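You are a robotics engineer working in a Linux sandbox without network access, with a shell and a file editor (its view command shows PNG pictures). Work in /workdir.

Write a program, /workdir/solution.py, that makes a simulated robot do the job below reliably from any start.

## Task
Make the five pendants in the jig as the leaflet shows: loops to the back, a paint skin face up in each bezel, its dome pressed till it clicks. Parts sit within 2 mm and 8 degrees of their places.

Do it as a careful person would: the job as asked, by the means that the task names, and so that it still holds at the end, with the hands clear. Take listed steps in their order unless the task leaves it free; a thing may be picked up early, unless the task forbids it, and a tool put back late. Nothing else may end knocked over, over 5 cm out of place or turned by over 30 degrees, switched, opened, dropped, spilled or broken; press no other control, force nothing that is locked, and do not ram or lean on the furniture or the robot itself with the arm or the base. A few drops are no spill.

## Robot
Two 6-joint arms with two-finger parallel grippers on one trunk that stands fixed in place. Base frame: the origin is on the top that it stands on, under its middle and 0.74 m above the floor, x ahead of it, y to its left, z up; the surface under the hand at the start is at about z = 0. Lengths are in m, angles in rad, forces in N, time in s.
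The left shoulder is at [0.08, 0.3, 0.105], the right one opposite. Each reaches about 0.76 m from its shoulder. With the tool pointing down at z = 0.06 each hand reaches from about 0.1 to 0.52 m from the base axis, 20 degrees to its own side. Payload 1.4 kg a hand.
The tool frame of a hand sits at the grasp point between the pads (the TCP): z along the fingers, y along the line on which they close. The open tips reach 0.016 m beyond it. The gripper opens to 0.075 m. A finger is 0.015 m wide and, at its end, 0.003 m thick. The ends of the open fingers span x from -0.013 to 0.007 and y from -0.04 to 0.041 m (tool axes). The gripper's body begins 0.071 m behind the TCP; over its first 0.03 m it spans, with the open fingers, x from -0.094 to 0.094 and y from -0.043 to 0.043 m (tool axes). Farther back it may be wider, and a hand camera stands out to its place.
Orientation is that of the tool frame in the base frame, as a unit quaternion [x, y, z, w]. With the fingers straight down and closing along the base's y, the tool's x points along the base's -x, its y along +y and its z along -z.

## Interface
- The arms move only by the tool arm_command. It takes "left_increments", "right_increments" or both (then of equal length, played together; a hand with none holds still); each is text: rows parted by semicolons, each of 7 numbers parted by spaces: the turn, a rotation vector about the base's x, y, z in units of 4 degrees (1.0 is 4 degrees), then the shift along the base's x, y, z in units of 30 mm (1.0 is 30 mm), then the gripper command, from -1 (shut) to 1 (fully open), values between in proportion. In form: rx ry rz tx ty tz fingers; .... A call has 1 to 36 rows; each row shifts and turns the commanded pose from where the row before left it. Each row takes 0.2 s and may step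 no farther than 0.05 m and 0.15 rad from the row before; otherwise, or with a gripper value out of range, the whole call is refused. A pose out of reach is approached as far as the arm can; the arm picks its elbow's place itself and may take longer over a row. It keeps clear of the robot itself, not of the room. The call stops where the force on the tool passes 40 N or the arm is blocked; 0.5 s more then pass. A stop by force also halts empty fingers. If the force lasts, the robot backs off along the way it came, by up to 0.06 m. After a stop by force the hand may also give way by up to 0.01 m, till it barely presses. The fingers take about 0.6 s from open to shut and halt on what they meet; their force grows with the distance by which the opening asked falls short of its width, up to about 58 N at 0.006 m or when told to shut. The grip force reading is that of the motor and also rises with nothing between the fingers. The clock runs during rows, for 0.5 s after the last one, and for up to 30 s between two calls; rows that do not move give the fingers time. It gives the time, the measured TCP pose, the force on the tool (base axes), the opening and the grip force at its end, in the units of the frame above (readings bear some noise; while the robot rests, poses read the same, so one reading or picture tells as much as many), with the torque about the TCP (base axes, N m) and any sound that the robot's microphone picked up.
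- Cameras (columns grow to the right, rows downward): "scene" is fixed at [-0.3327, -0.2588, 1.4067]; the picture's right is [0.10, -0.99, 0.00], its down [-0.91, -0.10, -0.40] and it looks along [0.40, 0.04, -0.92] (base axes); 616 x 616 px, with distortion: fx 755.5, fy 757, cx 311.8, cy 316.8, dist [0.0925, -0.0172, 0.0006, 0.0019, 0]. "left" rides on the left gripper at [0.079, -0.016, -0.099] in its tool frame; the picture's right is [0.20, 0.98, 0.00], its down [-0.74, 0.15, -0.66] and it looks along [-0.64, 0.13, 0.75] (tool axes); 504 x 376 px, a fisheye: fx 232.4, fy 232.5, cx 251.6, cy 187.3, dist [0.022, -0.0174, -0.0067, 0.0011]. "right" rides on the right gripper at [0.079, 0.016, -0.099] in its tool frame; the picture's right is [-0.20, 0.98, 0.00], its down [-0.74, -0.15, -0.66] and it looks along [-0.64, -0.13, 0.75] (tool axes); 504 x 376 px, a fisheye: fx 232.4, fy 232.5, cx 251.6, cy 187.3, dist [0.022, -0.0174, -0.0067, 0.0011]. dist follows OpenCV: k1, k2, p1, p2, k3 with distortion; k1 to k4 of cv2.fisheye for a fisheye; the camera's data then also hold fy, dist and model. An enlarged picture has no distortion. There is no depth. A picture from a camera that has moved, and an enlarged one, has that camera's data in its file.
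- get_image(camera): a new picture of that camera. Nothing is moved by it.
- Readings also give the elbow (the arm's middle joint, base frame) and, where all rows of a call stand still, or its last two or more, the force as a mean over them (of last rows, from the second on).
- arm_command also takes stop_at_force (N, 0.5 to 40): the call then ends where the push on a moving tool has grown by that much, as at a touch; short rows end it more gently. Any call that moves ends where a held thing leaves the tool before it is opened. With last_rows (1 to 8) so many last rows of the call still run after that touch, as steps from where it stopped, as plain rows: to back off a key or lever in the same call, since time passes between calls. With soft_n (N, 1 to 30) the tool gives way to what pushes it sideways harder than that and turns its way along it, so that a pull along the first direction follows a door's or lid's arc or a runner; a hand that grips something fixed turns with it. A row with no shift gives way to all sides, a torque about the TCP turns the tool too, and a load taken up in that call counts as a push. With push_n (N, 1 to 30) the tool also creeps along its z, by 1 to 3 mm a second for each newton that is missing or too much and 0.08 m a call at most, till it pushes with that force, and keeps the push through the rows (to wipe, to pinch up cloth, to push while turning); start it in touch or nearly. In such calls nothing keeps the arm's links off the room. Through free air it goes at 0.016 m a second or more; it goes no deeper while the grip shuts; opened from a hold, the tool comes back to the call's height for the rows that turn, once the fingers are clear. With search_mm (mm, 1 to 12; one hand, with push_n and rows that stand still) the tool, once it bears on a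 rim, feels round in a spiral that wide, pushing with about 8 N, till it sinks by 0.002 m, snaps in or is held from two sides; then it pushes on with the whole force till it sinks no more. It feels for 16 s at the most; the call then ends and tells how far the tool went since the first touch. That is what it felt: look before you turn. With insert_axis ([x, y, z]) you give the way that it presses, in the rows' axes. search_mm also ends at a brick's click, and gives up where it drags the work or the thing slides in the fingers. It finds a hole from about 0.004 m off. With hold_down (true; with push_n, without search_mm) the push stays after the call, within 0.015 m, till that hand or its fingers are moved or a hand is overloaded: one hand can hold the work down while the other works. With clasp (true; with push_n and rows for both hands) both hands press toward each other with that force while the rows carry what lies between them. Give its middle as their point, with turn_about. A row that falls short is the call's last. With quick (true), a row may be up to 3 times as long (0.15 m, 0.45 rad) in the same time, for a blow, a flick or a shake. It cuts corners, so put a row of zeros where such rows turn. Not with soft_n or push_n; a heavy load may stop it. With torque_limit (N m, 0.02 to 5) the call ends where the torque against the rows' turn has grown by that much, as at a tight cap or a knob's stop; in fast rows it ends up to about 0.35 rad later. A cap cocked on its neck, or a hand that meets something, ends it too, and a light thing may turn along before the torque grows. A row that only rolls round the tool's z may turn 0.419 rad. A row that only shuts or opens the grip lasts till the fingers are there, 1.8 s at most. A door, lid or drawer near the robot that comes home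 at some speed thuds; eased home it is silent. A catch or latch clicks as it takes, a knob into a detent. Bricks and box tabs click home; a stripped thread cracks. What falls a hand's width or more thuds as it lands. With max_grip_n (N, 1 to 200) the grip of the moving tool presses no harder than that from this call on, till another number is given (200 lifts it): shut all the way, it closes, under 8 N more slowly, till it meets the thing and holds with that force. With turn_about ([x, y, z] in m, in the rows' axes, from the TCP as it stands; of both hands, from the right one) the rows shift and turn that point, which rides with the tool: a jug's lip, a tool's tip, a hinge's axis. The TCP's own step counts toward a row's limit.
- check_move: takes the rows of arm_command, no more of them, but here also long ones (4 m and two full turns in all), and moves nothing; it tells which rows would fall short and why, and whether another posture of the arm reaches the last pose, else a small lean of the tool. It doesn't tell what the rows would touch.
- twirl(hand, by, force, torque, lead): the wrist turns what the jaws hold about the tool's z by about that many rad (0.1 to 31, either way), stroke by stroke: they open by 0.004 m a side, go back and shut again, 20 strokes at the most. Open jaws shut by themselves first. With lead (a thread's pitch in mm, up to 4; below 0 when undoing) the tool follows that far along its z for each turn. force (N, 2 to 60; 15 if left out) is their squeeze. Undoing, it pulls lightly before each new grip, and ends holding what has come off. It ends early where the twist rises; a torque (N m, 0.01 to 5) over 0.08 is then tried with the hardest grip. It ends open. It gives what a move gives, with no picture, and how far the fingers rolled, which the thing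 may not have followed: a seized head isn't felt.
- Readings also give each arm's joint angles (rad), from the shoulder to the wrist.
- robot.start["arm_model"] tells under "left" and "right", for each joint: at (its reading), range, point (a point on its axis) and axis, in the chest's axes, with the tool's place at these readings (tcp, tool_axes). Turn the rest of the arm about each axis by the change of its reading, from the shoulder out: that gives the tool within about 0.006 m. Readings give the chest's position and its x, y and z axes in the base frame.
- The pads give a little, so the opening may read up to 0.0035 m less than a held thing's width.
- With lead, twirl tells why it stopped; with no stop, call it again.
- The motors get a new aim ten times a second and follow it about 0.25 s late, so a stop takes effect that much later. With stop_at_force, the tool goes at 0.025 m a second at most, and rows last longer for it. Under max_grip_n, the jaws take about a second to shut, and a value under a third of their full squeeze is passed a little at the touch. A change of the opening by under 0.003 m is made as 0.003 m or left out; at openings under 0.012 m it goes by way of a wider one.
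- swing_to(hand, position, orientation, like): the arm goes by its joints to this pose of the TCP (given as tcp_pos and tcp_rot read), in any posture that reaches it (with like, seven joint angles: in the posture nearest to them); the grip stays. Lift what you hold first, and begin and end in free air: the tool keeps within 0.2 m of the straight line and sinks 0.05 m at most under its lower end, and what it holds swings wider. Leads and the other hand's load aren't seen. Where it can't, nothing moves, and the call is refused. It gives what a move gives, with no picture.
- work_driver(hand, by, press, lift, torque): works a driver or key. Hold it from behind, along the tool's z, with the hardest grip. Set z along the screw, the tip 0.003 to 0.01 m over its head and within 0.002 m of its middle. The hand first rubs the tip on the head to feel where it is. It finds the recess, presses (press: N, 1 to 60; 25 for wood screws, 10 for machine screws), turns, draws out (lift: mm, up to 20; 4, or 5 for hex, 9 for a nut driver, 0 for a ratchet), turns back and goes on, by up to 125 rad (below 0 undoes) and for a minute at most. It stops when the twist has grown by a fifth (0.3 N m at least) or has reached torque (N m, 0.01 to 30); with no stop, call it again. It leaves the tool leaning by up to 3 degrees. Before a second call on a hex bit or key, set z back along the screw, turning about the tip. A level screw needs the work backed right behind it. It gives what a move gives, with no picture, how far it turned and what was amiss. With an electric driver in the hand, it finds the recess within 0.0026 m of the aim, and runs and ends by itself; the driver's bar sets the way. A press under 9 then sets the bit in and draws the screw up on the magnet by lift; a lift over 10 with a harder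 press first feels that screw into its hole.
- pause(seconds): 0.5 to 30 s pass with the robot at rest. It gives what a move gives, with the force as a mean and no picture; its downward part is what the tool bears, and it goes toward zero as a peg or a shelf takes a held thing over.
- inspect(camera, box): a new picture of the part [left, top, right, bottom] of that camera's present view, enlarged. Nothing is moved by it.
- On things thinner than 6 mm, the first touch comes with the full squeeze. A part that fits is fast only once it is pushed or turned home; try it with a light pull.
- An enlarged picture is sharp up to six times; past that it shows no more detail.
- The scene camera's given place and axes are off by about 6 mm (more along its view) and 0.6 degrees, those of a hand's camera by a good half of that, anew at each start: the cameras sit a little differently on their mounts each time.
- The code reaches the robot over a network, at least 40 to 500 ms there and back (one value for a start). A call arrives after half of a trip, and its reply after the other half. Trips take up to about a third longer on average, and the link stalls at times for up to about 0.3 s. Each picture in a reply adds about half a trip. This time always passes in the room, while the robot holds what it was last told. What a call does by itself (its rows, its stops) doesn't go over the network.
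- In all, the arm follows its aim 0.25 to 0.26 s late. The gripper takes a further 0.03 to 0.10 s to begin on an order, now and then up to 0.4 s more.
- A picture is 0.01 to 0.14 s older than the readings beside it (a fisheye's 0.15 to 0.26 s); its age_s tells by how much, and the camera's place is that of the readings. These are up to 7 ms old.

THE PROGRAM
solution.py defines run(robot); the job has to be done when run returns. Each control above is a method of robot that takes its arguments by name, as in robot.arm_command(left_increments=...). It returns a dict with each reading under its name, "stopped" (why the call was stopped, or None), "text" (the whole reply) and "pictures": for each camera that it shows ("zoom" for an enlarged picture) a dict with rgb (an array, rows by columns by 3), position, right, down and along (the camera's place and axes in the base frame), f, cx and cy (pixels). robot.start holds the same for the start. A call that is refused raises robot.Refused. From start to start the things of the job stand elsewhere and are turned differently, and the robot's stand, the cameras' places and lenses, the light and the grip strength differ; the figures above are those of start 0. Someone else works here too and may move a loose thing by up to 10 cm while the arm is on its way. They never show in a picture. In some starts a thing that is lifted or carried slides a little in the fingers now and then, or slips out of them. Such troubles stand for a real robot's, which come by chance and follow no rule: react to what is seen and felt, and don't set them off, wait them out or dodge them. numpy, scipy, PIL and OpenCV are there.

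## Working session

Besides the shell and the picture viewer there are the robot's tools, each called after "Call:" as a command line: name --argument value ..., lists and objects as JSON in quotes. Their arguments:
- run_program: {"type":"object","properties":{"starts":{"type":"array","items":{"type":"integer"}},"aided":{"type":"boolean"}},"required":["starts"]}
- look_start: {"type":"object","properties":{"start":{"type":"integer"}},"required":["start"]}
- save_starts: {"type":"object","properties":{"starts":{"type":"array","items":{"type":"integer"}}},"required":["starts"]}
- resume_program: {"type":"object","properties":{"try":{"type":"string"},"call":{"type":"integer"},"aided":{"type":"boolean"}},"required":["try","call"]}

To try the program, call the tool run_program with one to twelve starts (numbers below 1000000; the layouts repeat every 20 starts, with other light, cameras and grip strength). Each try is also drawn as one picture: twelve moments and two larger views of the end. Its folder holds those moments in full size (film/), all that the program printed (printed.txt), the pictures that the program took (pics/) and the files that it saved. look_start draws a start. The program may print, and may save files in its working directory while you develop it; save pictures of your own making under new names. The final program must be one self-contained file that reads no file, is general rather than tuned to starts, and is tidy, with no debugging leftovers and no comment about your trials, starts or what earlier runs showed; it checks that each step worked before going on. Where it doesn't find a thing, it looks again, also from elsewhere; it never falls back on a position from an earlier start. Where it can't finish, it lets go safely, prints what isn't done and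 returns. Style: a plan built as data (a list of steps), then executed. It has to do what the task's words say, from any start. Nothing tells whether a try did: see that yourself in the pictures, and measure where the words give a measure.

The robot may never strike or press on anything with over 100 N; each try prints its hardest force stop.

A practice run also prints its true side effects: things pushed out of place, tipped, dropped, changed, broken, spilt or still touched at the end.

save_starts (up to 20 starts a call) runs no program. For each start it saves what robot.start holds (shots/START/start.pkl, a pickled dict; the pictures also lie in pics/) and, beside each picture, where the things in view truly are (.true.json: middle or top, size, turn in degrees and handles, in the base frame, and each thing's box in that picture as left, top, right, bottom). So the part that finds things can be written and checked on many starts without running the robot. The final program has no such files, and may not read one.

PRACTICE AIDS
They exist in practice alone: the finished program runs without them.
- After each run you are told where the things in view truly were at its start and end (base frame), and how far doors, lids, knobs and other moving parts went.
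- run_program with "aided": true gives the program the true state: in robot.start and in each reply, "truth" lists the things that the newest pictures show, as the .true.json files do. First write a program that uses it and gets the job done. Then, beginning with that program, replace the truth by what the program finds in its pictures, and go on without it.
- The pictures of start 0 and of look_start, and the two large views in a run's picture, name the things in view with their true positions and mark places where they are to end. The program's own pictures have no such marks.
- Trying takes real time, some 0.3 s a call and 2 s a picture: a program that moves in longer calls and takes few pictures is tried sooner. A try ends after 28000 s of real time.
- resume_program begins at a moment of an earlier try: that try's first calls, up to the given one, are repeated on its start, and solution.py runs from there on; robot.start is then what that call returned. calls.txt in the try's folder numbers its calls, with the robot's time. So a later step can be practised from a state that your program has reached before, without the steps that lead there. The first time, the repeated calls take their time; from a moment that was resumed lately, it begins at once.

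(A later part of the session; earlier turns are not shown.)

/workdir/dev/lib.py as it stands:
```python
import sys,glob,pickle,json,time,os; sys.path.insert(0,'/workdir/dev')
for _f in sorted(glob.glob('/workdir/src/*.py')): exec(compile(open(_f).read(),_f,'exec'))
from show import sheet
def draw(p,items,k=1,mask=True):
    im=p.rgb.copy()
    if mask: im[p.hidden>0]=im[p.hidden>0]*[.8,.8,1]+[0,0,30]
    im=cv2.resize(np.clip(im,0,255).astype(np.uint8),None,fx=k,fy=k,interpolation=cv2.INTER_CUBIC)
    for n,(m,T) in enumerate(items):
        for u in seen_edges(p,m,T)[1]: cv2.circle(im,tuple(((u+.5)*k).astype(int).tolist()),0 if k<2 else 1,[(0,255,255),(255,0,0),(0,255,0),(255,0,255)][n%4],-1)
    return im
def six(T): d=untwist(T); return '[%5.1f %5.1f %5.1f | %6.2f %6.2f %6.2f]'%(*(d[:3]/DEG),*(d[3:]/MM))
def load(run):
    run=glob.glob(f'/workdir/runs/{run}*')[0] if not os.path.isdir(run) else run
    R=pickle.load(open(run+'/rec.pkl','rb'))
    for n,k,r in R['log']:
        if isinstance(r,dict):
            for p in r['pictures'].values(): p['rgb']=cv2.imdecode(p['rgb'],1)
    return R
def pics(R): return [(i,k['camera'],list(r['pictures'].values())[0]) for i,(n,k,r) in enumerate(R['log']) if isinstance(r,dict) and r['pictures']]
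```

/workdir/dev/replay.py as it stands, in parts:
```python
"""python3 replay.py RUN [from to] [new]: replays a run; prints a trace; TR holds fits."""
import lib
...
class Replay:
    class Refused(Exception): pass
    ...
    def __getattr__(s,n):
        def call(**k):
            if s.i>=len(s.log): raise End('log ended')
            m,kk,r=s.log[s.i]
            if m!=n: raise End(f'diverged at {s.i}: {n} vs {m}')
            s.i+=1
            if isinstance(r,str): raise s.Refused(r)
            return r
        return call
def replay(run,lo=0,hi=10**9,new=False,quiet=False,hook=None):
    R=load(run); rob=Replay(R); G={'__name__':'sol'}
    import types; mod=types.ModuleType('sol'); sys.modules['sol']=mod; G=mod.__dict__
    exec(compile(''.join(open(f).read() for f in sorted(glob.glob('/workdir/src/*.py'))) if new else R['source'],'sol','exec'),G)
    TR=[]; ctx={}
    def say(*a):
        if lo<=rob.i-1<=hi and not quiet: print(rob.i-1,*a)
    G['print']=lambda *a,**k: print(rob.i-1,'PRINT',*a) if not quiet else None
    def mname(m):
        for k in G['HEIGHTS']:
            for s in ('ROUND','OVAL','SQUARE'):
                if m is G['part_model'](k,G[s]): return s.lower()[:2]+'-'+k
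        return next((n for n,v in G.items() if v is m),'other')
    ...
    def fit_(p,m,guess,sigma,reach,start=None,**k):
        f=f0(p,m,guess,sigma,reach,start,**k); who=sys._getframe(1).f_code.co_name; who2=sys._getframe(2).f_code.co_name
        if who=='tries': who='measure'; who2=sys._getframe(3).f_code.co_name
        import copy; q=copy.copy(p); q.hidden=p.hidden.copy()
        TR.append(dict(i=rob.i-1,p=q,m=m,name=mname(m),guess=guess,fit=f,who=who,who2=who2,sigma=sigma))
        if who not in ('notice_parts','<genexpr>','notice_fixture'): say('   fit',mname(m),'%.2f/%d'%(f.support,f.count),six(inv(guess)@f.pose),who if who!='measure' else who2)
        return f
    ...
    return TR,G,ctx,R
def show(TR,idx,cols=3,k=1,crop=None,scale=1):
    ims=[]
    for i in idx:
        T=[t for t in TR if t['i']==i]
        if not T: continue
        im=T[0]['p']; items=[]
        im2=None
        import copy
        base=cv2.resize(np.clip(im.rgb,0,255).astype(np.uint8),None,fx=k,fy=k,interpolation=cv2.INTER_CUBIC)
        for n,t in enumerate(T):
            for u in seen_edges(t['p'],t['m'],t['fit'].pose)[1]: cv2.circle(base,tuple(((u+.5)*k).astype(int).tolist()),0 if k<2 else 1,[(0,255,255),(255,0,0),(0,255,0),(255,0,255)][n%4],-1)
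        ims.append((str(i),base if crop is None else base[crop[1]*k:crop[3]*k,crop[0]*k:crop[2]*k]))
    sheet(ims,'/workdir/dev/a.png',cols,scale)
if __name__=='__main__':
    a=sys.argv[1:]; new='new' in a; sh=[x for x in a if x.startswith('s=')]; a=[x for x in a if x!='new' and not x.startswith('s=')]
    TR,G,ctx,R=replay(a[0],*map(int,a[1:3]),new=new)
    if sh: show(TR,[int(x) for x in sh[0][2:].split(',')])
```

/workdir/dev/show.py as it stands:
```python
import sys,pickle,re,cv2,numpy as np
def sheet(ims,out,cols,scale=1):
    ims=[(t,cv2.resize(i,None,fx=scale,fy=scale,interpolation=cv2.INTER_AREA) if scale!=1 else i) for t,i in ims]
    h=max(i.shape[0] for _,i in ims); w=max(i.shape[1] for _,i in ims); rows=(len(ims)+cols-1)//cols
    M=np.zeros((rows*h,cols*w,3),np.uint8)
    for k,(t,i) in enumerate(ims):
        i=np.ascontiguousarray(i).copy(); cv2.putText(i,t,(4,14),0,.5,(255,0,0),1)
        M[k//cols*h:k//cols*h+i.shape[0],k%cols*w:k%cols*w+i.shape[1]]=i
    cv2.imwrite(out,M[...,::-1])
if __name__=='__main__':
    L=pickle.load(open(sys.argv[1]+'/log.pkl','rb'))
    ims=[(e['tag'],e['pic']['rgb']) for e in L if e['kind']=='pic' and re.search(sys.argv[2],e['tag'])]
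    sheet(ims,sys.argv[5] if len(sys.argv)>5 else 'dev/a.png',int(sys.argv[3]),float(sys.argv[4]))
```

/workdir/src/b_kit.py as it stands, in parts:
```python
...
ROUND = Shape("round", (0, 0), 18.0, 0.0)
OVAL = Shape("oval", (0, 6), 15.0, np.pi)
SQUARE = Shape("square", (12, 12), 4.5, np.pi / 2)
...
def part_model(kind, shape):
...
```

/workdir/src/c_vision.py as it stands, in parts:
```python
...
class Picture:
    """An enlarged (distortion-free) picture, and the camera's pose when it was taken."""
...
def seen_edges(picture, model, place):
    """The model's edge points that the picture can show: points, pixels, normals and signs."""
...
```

```bash
cd /workdir; cd dev && python3 - <<'E'
s=open('replay.py').read()
s=s.replace('''    if sh: show(''','''    pickle.dump([dict(i=t['i'],name=t['name'],pose=t['fit'].pose,support=t['fit'].support,count=t['fit'].count,camera=t['p'].camera,who=t['who'],who2=t['who2'],guess=t['guess'],hidden=np.packbits(t['p'].hidden)) for t in TR],open('/tmp/tr_%s.pkl'%a[0],'wb'))
    if sh: show(''')
open('replay.py','w').write(s)
open('v.py','w').write('''"""v.py RUN i,j,.. [cols scale]: pictures of these calls with the best fits saved by replay.py"""
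from lib import *
run=sys.argv[1]; idx=[int(x) for x in sys.argv[2].split(',')]; cols=int(sys.argv[3]) if sys.argv[3:] else 4; scale=float(sys.argv[4]) if sys.argv[4:] else .75
R=pickle.load(open(glob.glob(f'/workdir/runs/{run}*')[0]+'/rec.pkl','rb')); TR=pickle.load(open(f'/tmp/tr_{run}.pkl','rb')) if os.path.exists(f'/tmp/tr_{run}.pkl') else []
S={'ro':ROUND,'ov':OVAL,'sq':SQUARE}; ims=[]
for i in idx:
    d=dict(list(R['log'][i][2]['pictures'].values())[0]); d['rgb']=cv2.imdecode(d['rgb'],1); p=Picture(d); im=d['rgb'].copy(); best={}
    for t in TR:
        if t['i']==i and t['name'][2]=='-' and t['support']>best.get(t['name'],{'support':0})['support']+.04: best[t['name']]=t
    for n,t in enumerate(best.values()):
        p.camera=t['camera']; p.hidden=np.unpackbits(t['hidden']).reshape(p.hidden.shape)
        if 'raw' not in sys.argv:
          for u in seen_edges(p,part_model(t['name'][3:],S[t['name'][:2]]),t['pose'])[1]: cv2.circle(im,tuple((u+.5).astype(int).tolist()),1,[(0,255,255),(255,0,0),(0,255,0)][n%3],-1)
    ims.append((str(i),im))
sheet(ims,'/workdir/dev/a.png',cols,scale)
''')
E
(python3 replay.py 016_start7 > /tmp/t7.txt 2>&1 &) ; time python3 replay.py 016_start3 > /tmp/t3.txt 2>&1; sleep 20; grep -- "->\|PRINT\|== is_seated\|== tuck\|== search" /tmp/t7.txt | cut -c1-120 | awk '/is_seated/{printf "%s %s %s %s", $1,$5,$6,$7; next} {print}' | head -70
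```

```text
48 gold round bezel49    -> True [  0.0   0.0   0.5 |   0.04   0.02  -1.01]
74 silver square bezel75    -> True [  0.0   0.0  -0.2 |  -0.02  -0.19  -0.55]
100 gold square bezel101    -> True [  0.0   0.0   0.5 |  -0.11   0.14  -0.56]
135 copper oval bezel136    -> True [  0.0   0.0   0.3 |   0.07  -0.15  -0.83]
136 == search silver round bezel
167 silver round bezel168    -> True [  0.0   0.0  -0.1 |  -0.02   0.45  -0.74]
191 orange square skin192    -> False [ -0.1  -0.0  -0.1 |  -0.26  -1.82   6.20]
192 == tuck orange square skin 
203 orange square skin204    -> False [ -4.5  -0.3  -0.3 |  -0.33  -0.81   2.25]
204 == tuck orange square skin 
218 orange square skin219    -> False [ -0.7   2.5   1.4 |  -0.30  -0.49   2.94]
219 PRINT To seat the orange square skin: the orange square skin did not come to rest in its seat.
251 purple square skin252    -> True [  0.0   0.0   0.0 |   0.00  -0.00   0.00]
280 green oval skin281    -> True [ -0.0  -0.0   0.0 |  -0.00  -0.00   0.00]
307 blue round skin308    -> False [  0.0   0.0  -0.5 |  -0.24  -1.63   6.25]
308 == tuck blue round skin 
320 blue round skin321    -> False [ -1.9   1.1  -0.7 |  -0.13   0.14   0.24]
321 == tuck blue round skin 
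332 blue round skin333    -> False [ -0.0   0.5   3.2 |   1.53  -0.22   6.01]
333 PRINT To seat the blue round skin: the blue round skin did not come to rest in its seat.
334 == search pink round skin
387 pink round skin388    -> True [ -0.0  -0.0  -0.0 |   0.00  -0.00   0.00]
391 orange square skin392    -> False [  0.3  -0.3  -0.1 |  -0.25  -1.56   6.05]
392 == tuck orange square skin 
407 orange square skin408    -> False [ -1.9  -0.1  -0.3 |  -0.37   1.03  -0.75]
408 == tuck orange square skin 
418 orange square skin419    -> False [  0.4   0.4   0.8 |   1.43  -0.41   5.87]
425 PRINT To seat the orange square skin: no arm can bring the orange square skin to its place.
430 blue round skin431    -> False [  0.1   0.1   4.6 |  -0.16  -1.45   6.20]
431 == tuck blue round skin 
441 blue round skin442    -> False [ -1.6   1.8   5.8 |  -0.37   0.52  -0.37]
442 == tuck blue round skin 
453 blue round skin454    -> False [ -0.1   0.6   7.4 |   1.51  -0.26   5.92]
455 PRINT To seat the blue round skin: no arm can bring the blue round skin to its place.
459 orange square skin460    -> False [  1.9   0.1  -0.1 |  -0.19  -1.60   5.89]
460 == tuck orange square skin 
473 orange square skin474    -> False [ -5.9  -0.8  -0.6 |  -0.17  -2.61   5.29]
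474 == tuck orange square skin 
484 orange square skin485    -> False [  0.3   1.3   0.9 |   0.74  -2.67   4.58]
485 PRINT To seat the orange square skin: no arm can bring the orange square skin to its place.
489 blue round skin490    -> False [  0.1   0.1   7.1 |  -0.07  -1.39   6.15]
490 == tuck blue round skin bash:  3286 Killed                     python3 replay.py 016_start3 > /tmp/t3.txt 2>&1

real	1m36.701s
user	1m26.340s
sys	0m4.166s
```

```bash
cd /workdir/dev && free -g | head -2; python3 - <<'E'
s=open('replay.py').read()
s=s.replace('''            if isinstance(r,str): raise s.Refused(r)
            return r''','''            if isinstance(r,str): raise s.Refused(r)
            return dict(r,pictures={c:dict(p,rgb=cv2.imdecode(p['rgb'],1)) for c,p in r['pictures'].items()})''')
s=s.replace("R=load(run); rob","R=raw(run); rob")
s=s.replace('''        import copy; q=copy.copy(p); q.hidden=p.hidden.copy()
        TR.append(dict(i=rob.i-1,p=q,m=m,name=mname(m),guess=guess,fit=f,who=who,who2=who2,sigma=sigma))''','''        TR.append(dict(i=rob.i-1,camera=p.camera,hidden=zlib.compress(p.hidden.tobytes(),1),name=mname(m),guess=guess,pose=f.pose,support=f.support,count=f.count,who=who,who2=who2,sigma=sigma))''')
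a=s.index('def show('); b=s.index("if __name__")
s=s[:a]+s[b:]
a=s.index("    pickle.dump([dict(i=t"); s=s[:a]+"    pickle.dump(TR,open('/tmp/tr_%s.pkl'%a[0],'wb'))\n"
open('replay.py','w').write(s)
s=open('lib.py').read()
s+='''import zlib
def raw(run): return pickle.load(open(glob.glob(f'/workdir/runs/{run}*')[0]+'/rec.pkl','rb'))
def picture_of(R,i,t=None):
    d=dict(list(R['log'][i][2]['pictures'].values())[0]); d['rgb']=cv2.imdecode(d['rgb'],1); p=Picture(d)
    if t: p.camera=t['camera']; p.hidden=np.frombuffer(zlib.decompress(t['hidden']),np.uint8).reshape(p.hidden.shape).copy()
    return p
def fits(run): return pickle.load(open(f'/tmp/tr_{run}.pkl','rb'))
SH={'ro':ROUND,'ov':OVAL,'sq':SQUARE}
'''
open('lib.py','w').write(s)
s=open('v.py').read()
s=s.replace("np.unpackbits(t['hidden']).reshape(p.hidden.shape)","np.frombuffer(zlib.decompress(t['hidden']),np.uint8).reshape(p.hidden.shape)")
open('v.py','w').write(s)
E
pkill -f replay.py; export OMP_NUM_THREADS=1 OPENBLAS_NUM_THREADS=1; (python3 replay.py 016_start7 > /tmp/t7.txt 2>&1 &) ; time python3 replay.py 016_start3 > /tmp/t3.txt 2>&1; while pgrep -f replay.py >/dev/null; do sleep 3; done; python3 v.py 016_start7 192,204,308,321,252,168 3 1
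```

```text
               total        used        free      shared  buff/cache   available
Mem:               3           2           1           0           0           1
real	1m52.642s
user	1m50.789s
sys	0m0.826s
```

View /workdir/dev/a.png

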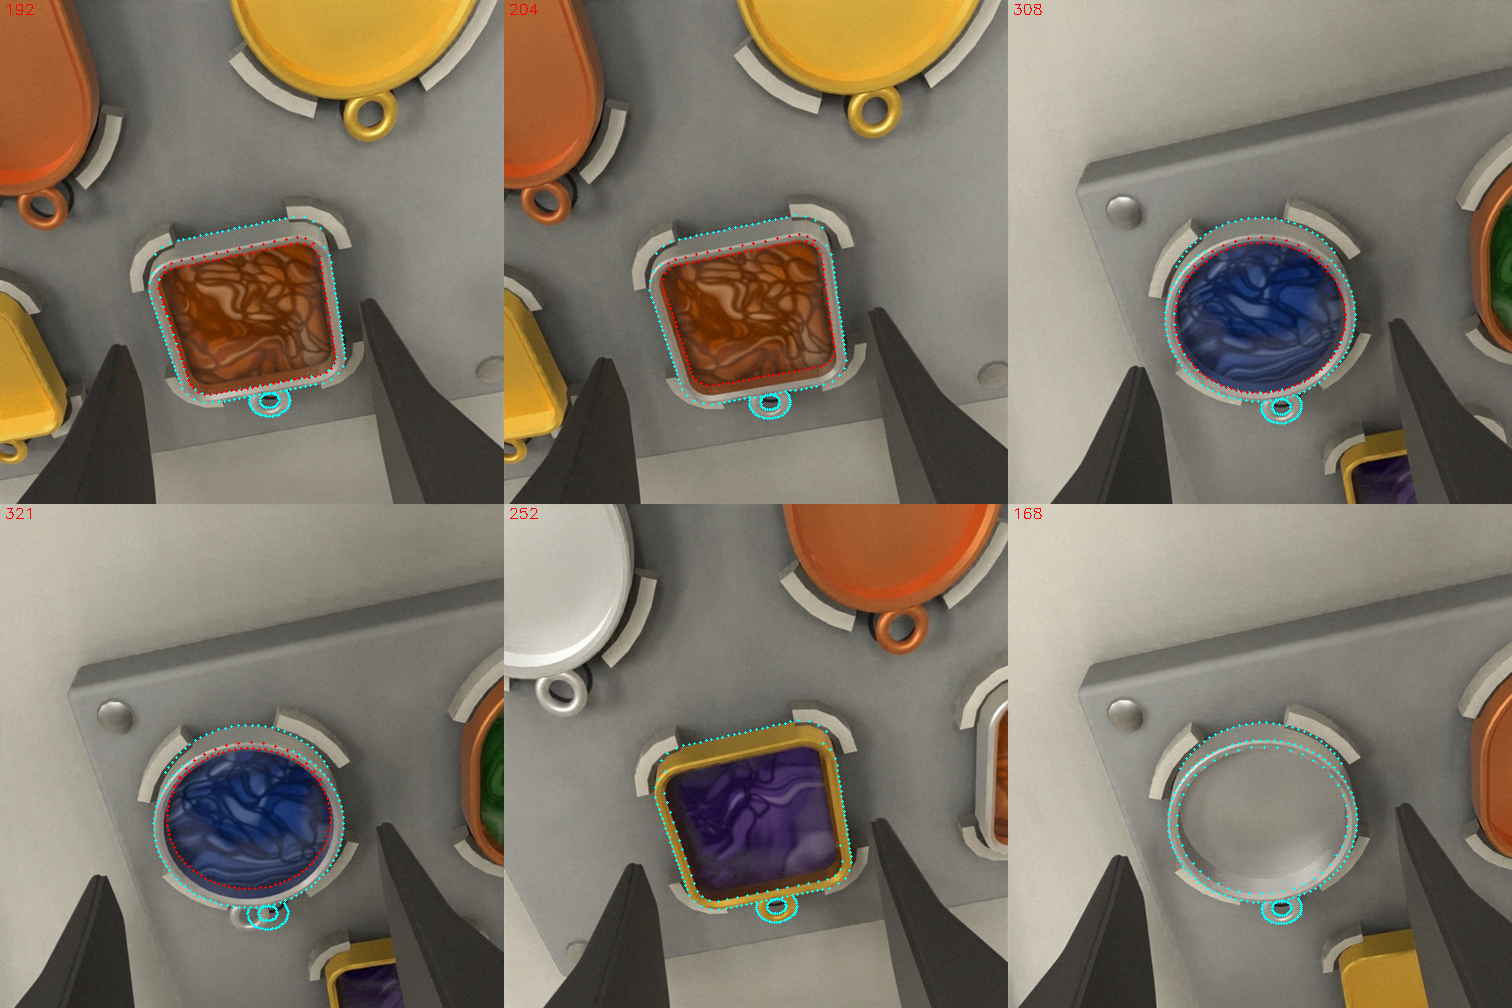

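```bash
cd /workdir/dev && awk '$1>=312 && $1<=321' /tmp/t7.txt | grep -v "fit ro-skin" | cut -c1-120 | tail -14; echo; grep -n "clear square\|clear oval\|clear round" /tmp/t7.txt | grep -v "no arm" | cut -c1-100 | head -30; echo; grep -- "->\|PRINT\|== is_seated\|== tuck\|== search\|heard" /tmp/t3.txt | cut -c1-150 | awk '/is_seated/{printf "%s %s %s %s", $1,$5,$6,$7; next} {print}' | grep -v "orange\|no arm" | cut -c1-150 | head -60
```

```text
315    fit JIG 1.00/75 [  0.1   0.1   0.0 |  -0.10  -0.21   0.16] view_nest
315    fit ro-bezel 0.77/172 [ -0.1  -0.0  -0.0 |   0.02   0.01   0.01] look_at_nest
315 within [  0.0   0.0  -0.1 |   0.68   0.81  -0.19] False
316 lower r [ 228.3 -347.7   25.7] [  0.2   0.1   0.1 |  -0.06  -0.15  -0.29] lag [ 4  2 13 -5 10  3]
317    fit JIG 0.99/71 [ -0.1   0.0   0.0 |  -0.28  -0.26  -0.15] view_nest
317    fit ro-bezel 0.79/172 [ -0.0  -0.0  -0.0 |   0.00   0.01   0.03] look_at_nest
317 within [  0.2   0.2   0.1 |   0.22   0.05  -0.19] True
318 play {'max_grip_n': 15} w 39.5 F [-0.6, 0.7, -0.1] z 24.7 None 
319 play {'max_grip_n': 15} w 51.7 F [-0.4, 0.4, 0.3] z 25.1 None 
320 == is_seated right blue round skin 
321    fit JIG 0.99/95 [ -0.1  -0.0   0.0 |  -0.15  -0.14   0.22] view_nest
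321    fit ro-bezel 0.63/172 [ -0.0  -0.0   0.0 |  -0.09   0.05   0.02] look_at_nest
321    -> False [ -1.9   1.1  -0.7 |  -0.13   0.14   0.24]
321 == tuck blue round skin 

1026:653 == approach right clear oval dome [  0.0   0.0   0.0 |   0.00   0.00   4.00]
1030:657 == pick right clear oval dome [  0.0   0.0   0.0 |   0.00   0.00   4.00]
1039:664 == put clear oval dome
1054:674 == is_seated right clear oval dome 
1068:684 == approach right clear round dome [  0.0   0.0   0.0 |   0.00   0.00   4.00]
1072:688 == pick right clear round dome [  0.0   0.0   0.0 |   0.00   0.00   4.00]
1089:695 == put clear round dome
1124:713 == is_seated right clear round dome 
1138:723 == approach right clear square dome [  0.0   0.0   0.0 |   0.00   0.00   4.00]
1195:728 == pick right clear square dome [  0.0   0.0   0.0 |   0.00   0.00   4.00]
1263:736 PRINT To seat the clear square dome: the clear square dome is not where it was.
1264:738 == approach right clear round dome [  0.0   0.0   0.0 |   0.00   0.00   4.00]
1268:742 == pick right clear round dome [  0.0   0.0   0.0 |   0.00   0.00   4.00]
1299:753 == put clear round dome
1314:763 == is_seated right clear round dome 
1328:772 == search clear square dome
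2290:1219 PRINT Not done: seat the clear square dome.
2291:1219 PRINT Not done: press the clear square dome.
2292:1219 PRINT Not done: seat the clear square dome.
2293:1219 PRINT Not done: press the clear square dome.

35 silver round bezel36    -> True [  0.0   0.0   0.4 |  -0.18  -0.24  -0.32]
59 gold round bezel60    -> True [  0.0   0.0   0.6 |   0.22   0.15  -0.59]
89 silver square bezel90    -> True [  0.0   0.0  -0.1 |   0.15   0.24  -0.56]
225 gold square bezel226    -> True [  0.0   0.0   0.4 |   0.28  -0.18  -0.59]
263 copper oval bezel264    -> True [  0.0   0.0  -0.4 |  -0.09  -0.04  -0.25]
290 pink round skin291    -> True [ -0.0  -0.0  -0.0 |   0.00   0.00   0.00]
317 purple square skin318    -> True [ -0.0   0.0   0.0 |   0.00   0.00   0.00]
339 green oval skin340    -> True [  0.0   0.0   0.0 |  -0.00  -0.00  -0.00]
363 blue round skin364    -> False [  0.3  -0.1   1.0 |   0.22  -1.45   5.82]
364 == tuck blue round skin 
381 blue round skin382    -> False [ -1.4   0.1   1.0 |  -0.27   0.13   0.10]
382 == tuck blue round skin 
393 blue round skin394    -> True [ -0.0   0.0  -0.0 |  -0.00  -0.00   0.00]
719 PRINT To seat the clear square dome: the right hand does not settle where it should.
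745 clear square dome746    -> True [  2.3  -1.2  -0.2 |   0.26   1.64  -1.89]
754 PRINT To press the clear square dome: the clear square dome did not click.
755 == search clear square dome
769 PRINT To seat the clear square dome: the clear square dome is not where it was.
817 clear round dome818    -> True [  0.5  -3.3  15.2 |   0.20  -0.98   2.48]
824 play {'stop_at_force': 28} w 0.0 F [0.0, 0.1, 0.5] z 34.4 stopped in row 18 (right hand): the force on the tool changed by as much as was asked; t
825 == search clear oval dome
861 clear oval dome862    -> True [  1.4  -0.7   3.3 |   0.16  -0.58   2.55]
868 play {'stop_at_force': 28} w 0.0 F [-0.1, 0.5, 0.5] z 34.7 stopped in row 15 (right hand): the force on the tool changed by as much as was asked; 
896 clear round dome897    -> True [  2.2  -1.8  -0.2 |   0.54  -0.33   1.33]
903 play {'stop_at_force': 28} w 0.0 F [0.5, -1.6, 1.1] z 34.5 stopped in row 13 (right hand): the force on the tool changed by as much as was asked; 
904 == tuck clear square dome 
925 PRINT To press the clear square dome: the clear square dome did not click.
955 clear square dome956    -> False [ -0.4   0.6  89.7 |  -0.10  -2.20   3.15]
956 == tuck clear square dome 
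971 clear square dome972    -> True [ -1.3  -0.7  89.2 |  -0.12  -1.76   1.72]
978 play {'stop_at_force': 28} w 0.0 F [1.1, -0.2, 0.6] z 34.0 stopped in row 16 (right hand): the force on the tool changed by as much as was asked; 
979 == tuck clear square dome 
1005 PRINT To press the clear square dome: the clear square dome did not click.
1006 == tuck clear square dome 
1022 PRINT To press the clear square dome: the clear square dome did not click.
1023 == tuck clear square dome 
1051 PRINT To press the clear square dome: the clear square dome did not click.
1052 == tuck clear square dome 
1074 PRINT To press the clear square dome: the clear square dome did not click.
1075 == tuck clear square dome 
1103 PRINT To press the clear square dome: the clear square dome did not click.
1107 silver round bezel1108    -> True [  0.0   0.0  -1.8 |   0.27  -0.42  -0.20]
1111 gold round bezel1112    -> True [  0.0   0.0  -0.6 |   0.08  -1.17  -0.05]
1115 gold square bezel1116    -> True [  0.0   0.0   0.1 |   0.09  -0.82   0.00]
1119 copper oval bezel1120    -> False [ -7.1   3.3  -1.0 |  -0.55  -1.92  -0.07]
1120 PRINT To check the copper oval bezel: the copper oval bezel has shifted in its nest.
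1123 copper oval bezel1124    -> True [  0.0   0.0  -0.4 |   0.46  -1.03   0.44]
1126 copper oval bezel1127    -> True [  0.0   0.0  -0.2 |   0.19  -1.05  -0.63]
1128 PRINT Not done: press the clear square dome.
1128 PRINT Not done: check the silver square bezel.
```

```bash
cd /workdir; wc -l src/*.py; ls dev runs
```

```text
   88 src/a_head.py
  211 src/b_kit.py
  173 src/c_vision.py
  256 src/d_arm.py
  316 src/e_bench.py
  496 src/f_work.py
   61 src/g_plan.py
 1601 total
dev:
a.png
b.png
base.py
build.py
bundle.py
cal1.py
cal2.py
cal3.py
e1.py
e2.py
e3.py
e4.py
e5.py
fing.py
fitj.py
geo.py
hyst.py
jigviews.pkl
jigviews2.pkl
lay.py
lib.py
mont.py
partviews.pkl
pv3.pkl
pv4.pkl
rec.py
replay.py
sheet.py
sheet0.png
sheet1.png
sheet2.png
sheet3.png
sheet4.png
show.py
t1.py
t10.py
t11.py
t2.py
t3.py
t4.py
t5.py
t6.py
t7.py
t8.py
t9.py
v.py
x1.py
x2.py
x3.py

runs:
002_start1
003_start5
004_start5
005_start5
006_start5
007_start14
008_start4
009_start4
010_start17
010_start9
011_start7
012_start7
013_start7
014_start7
015_start7
016_start3
016_start7
```

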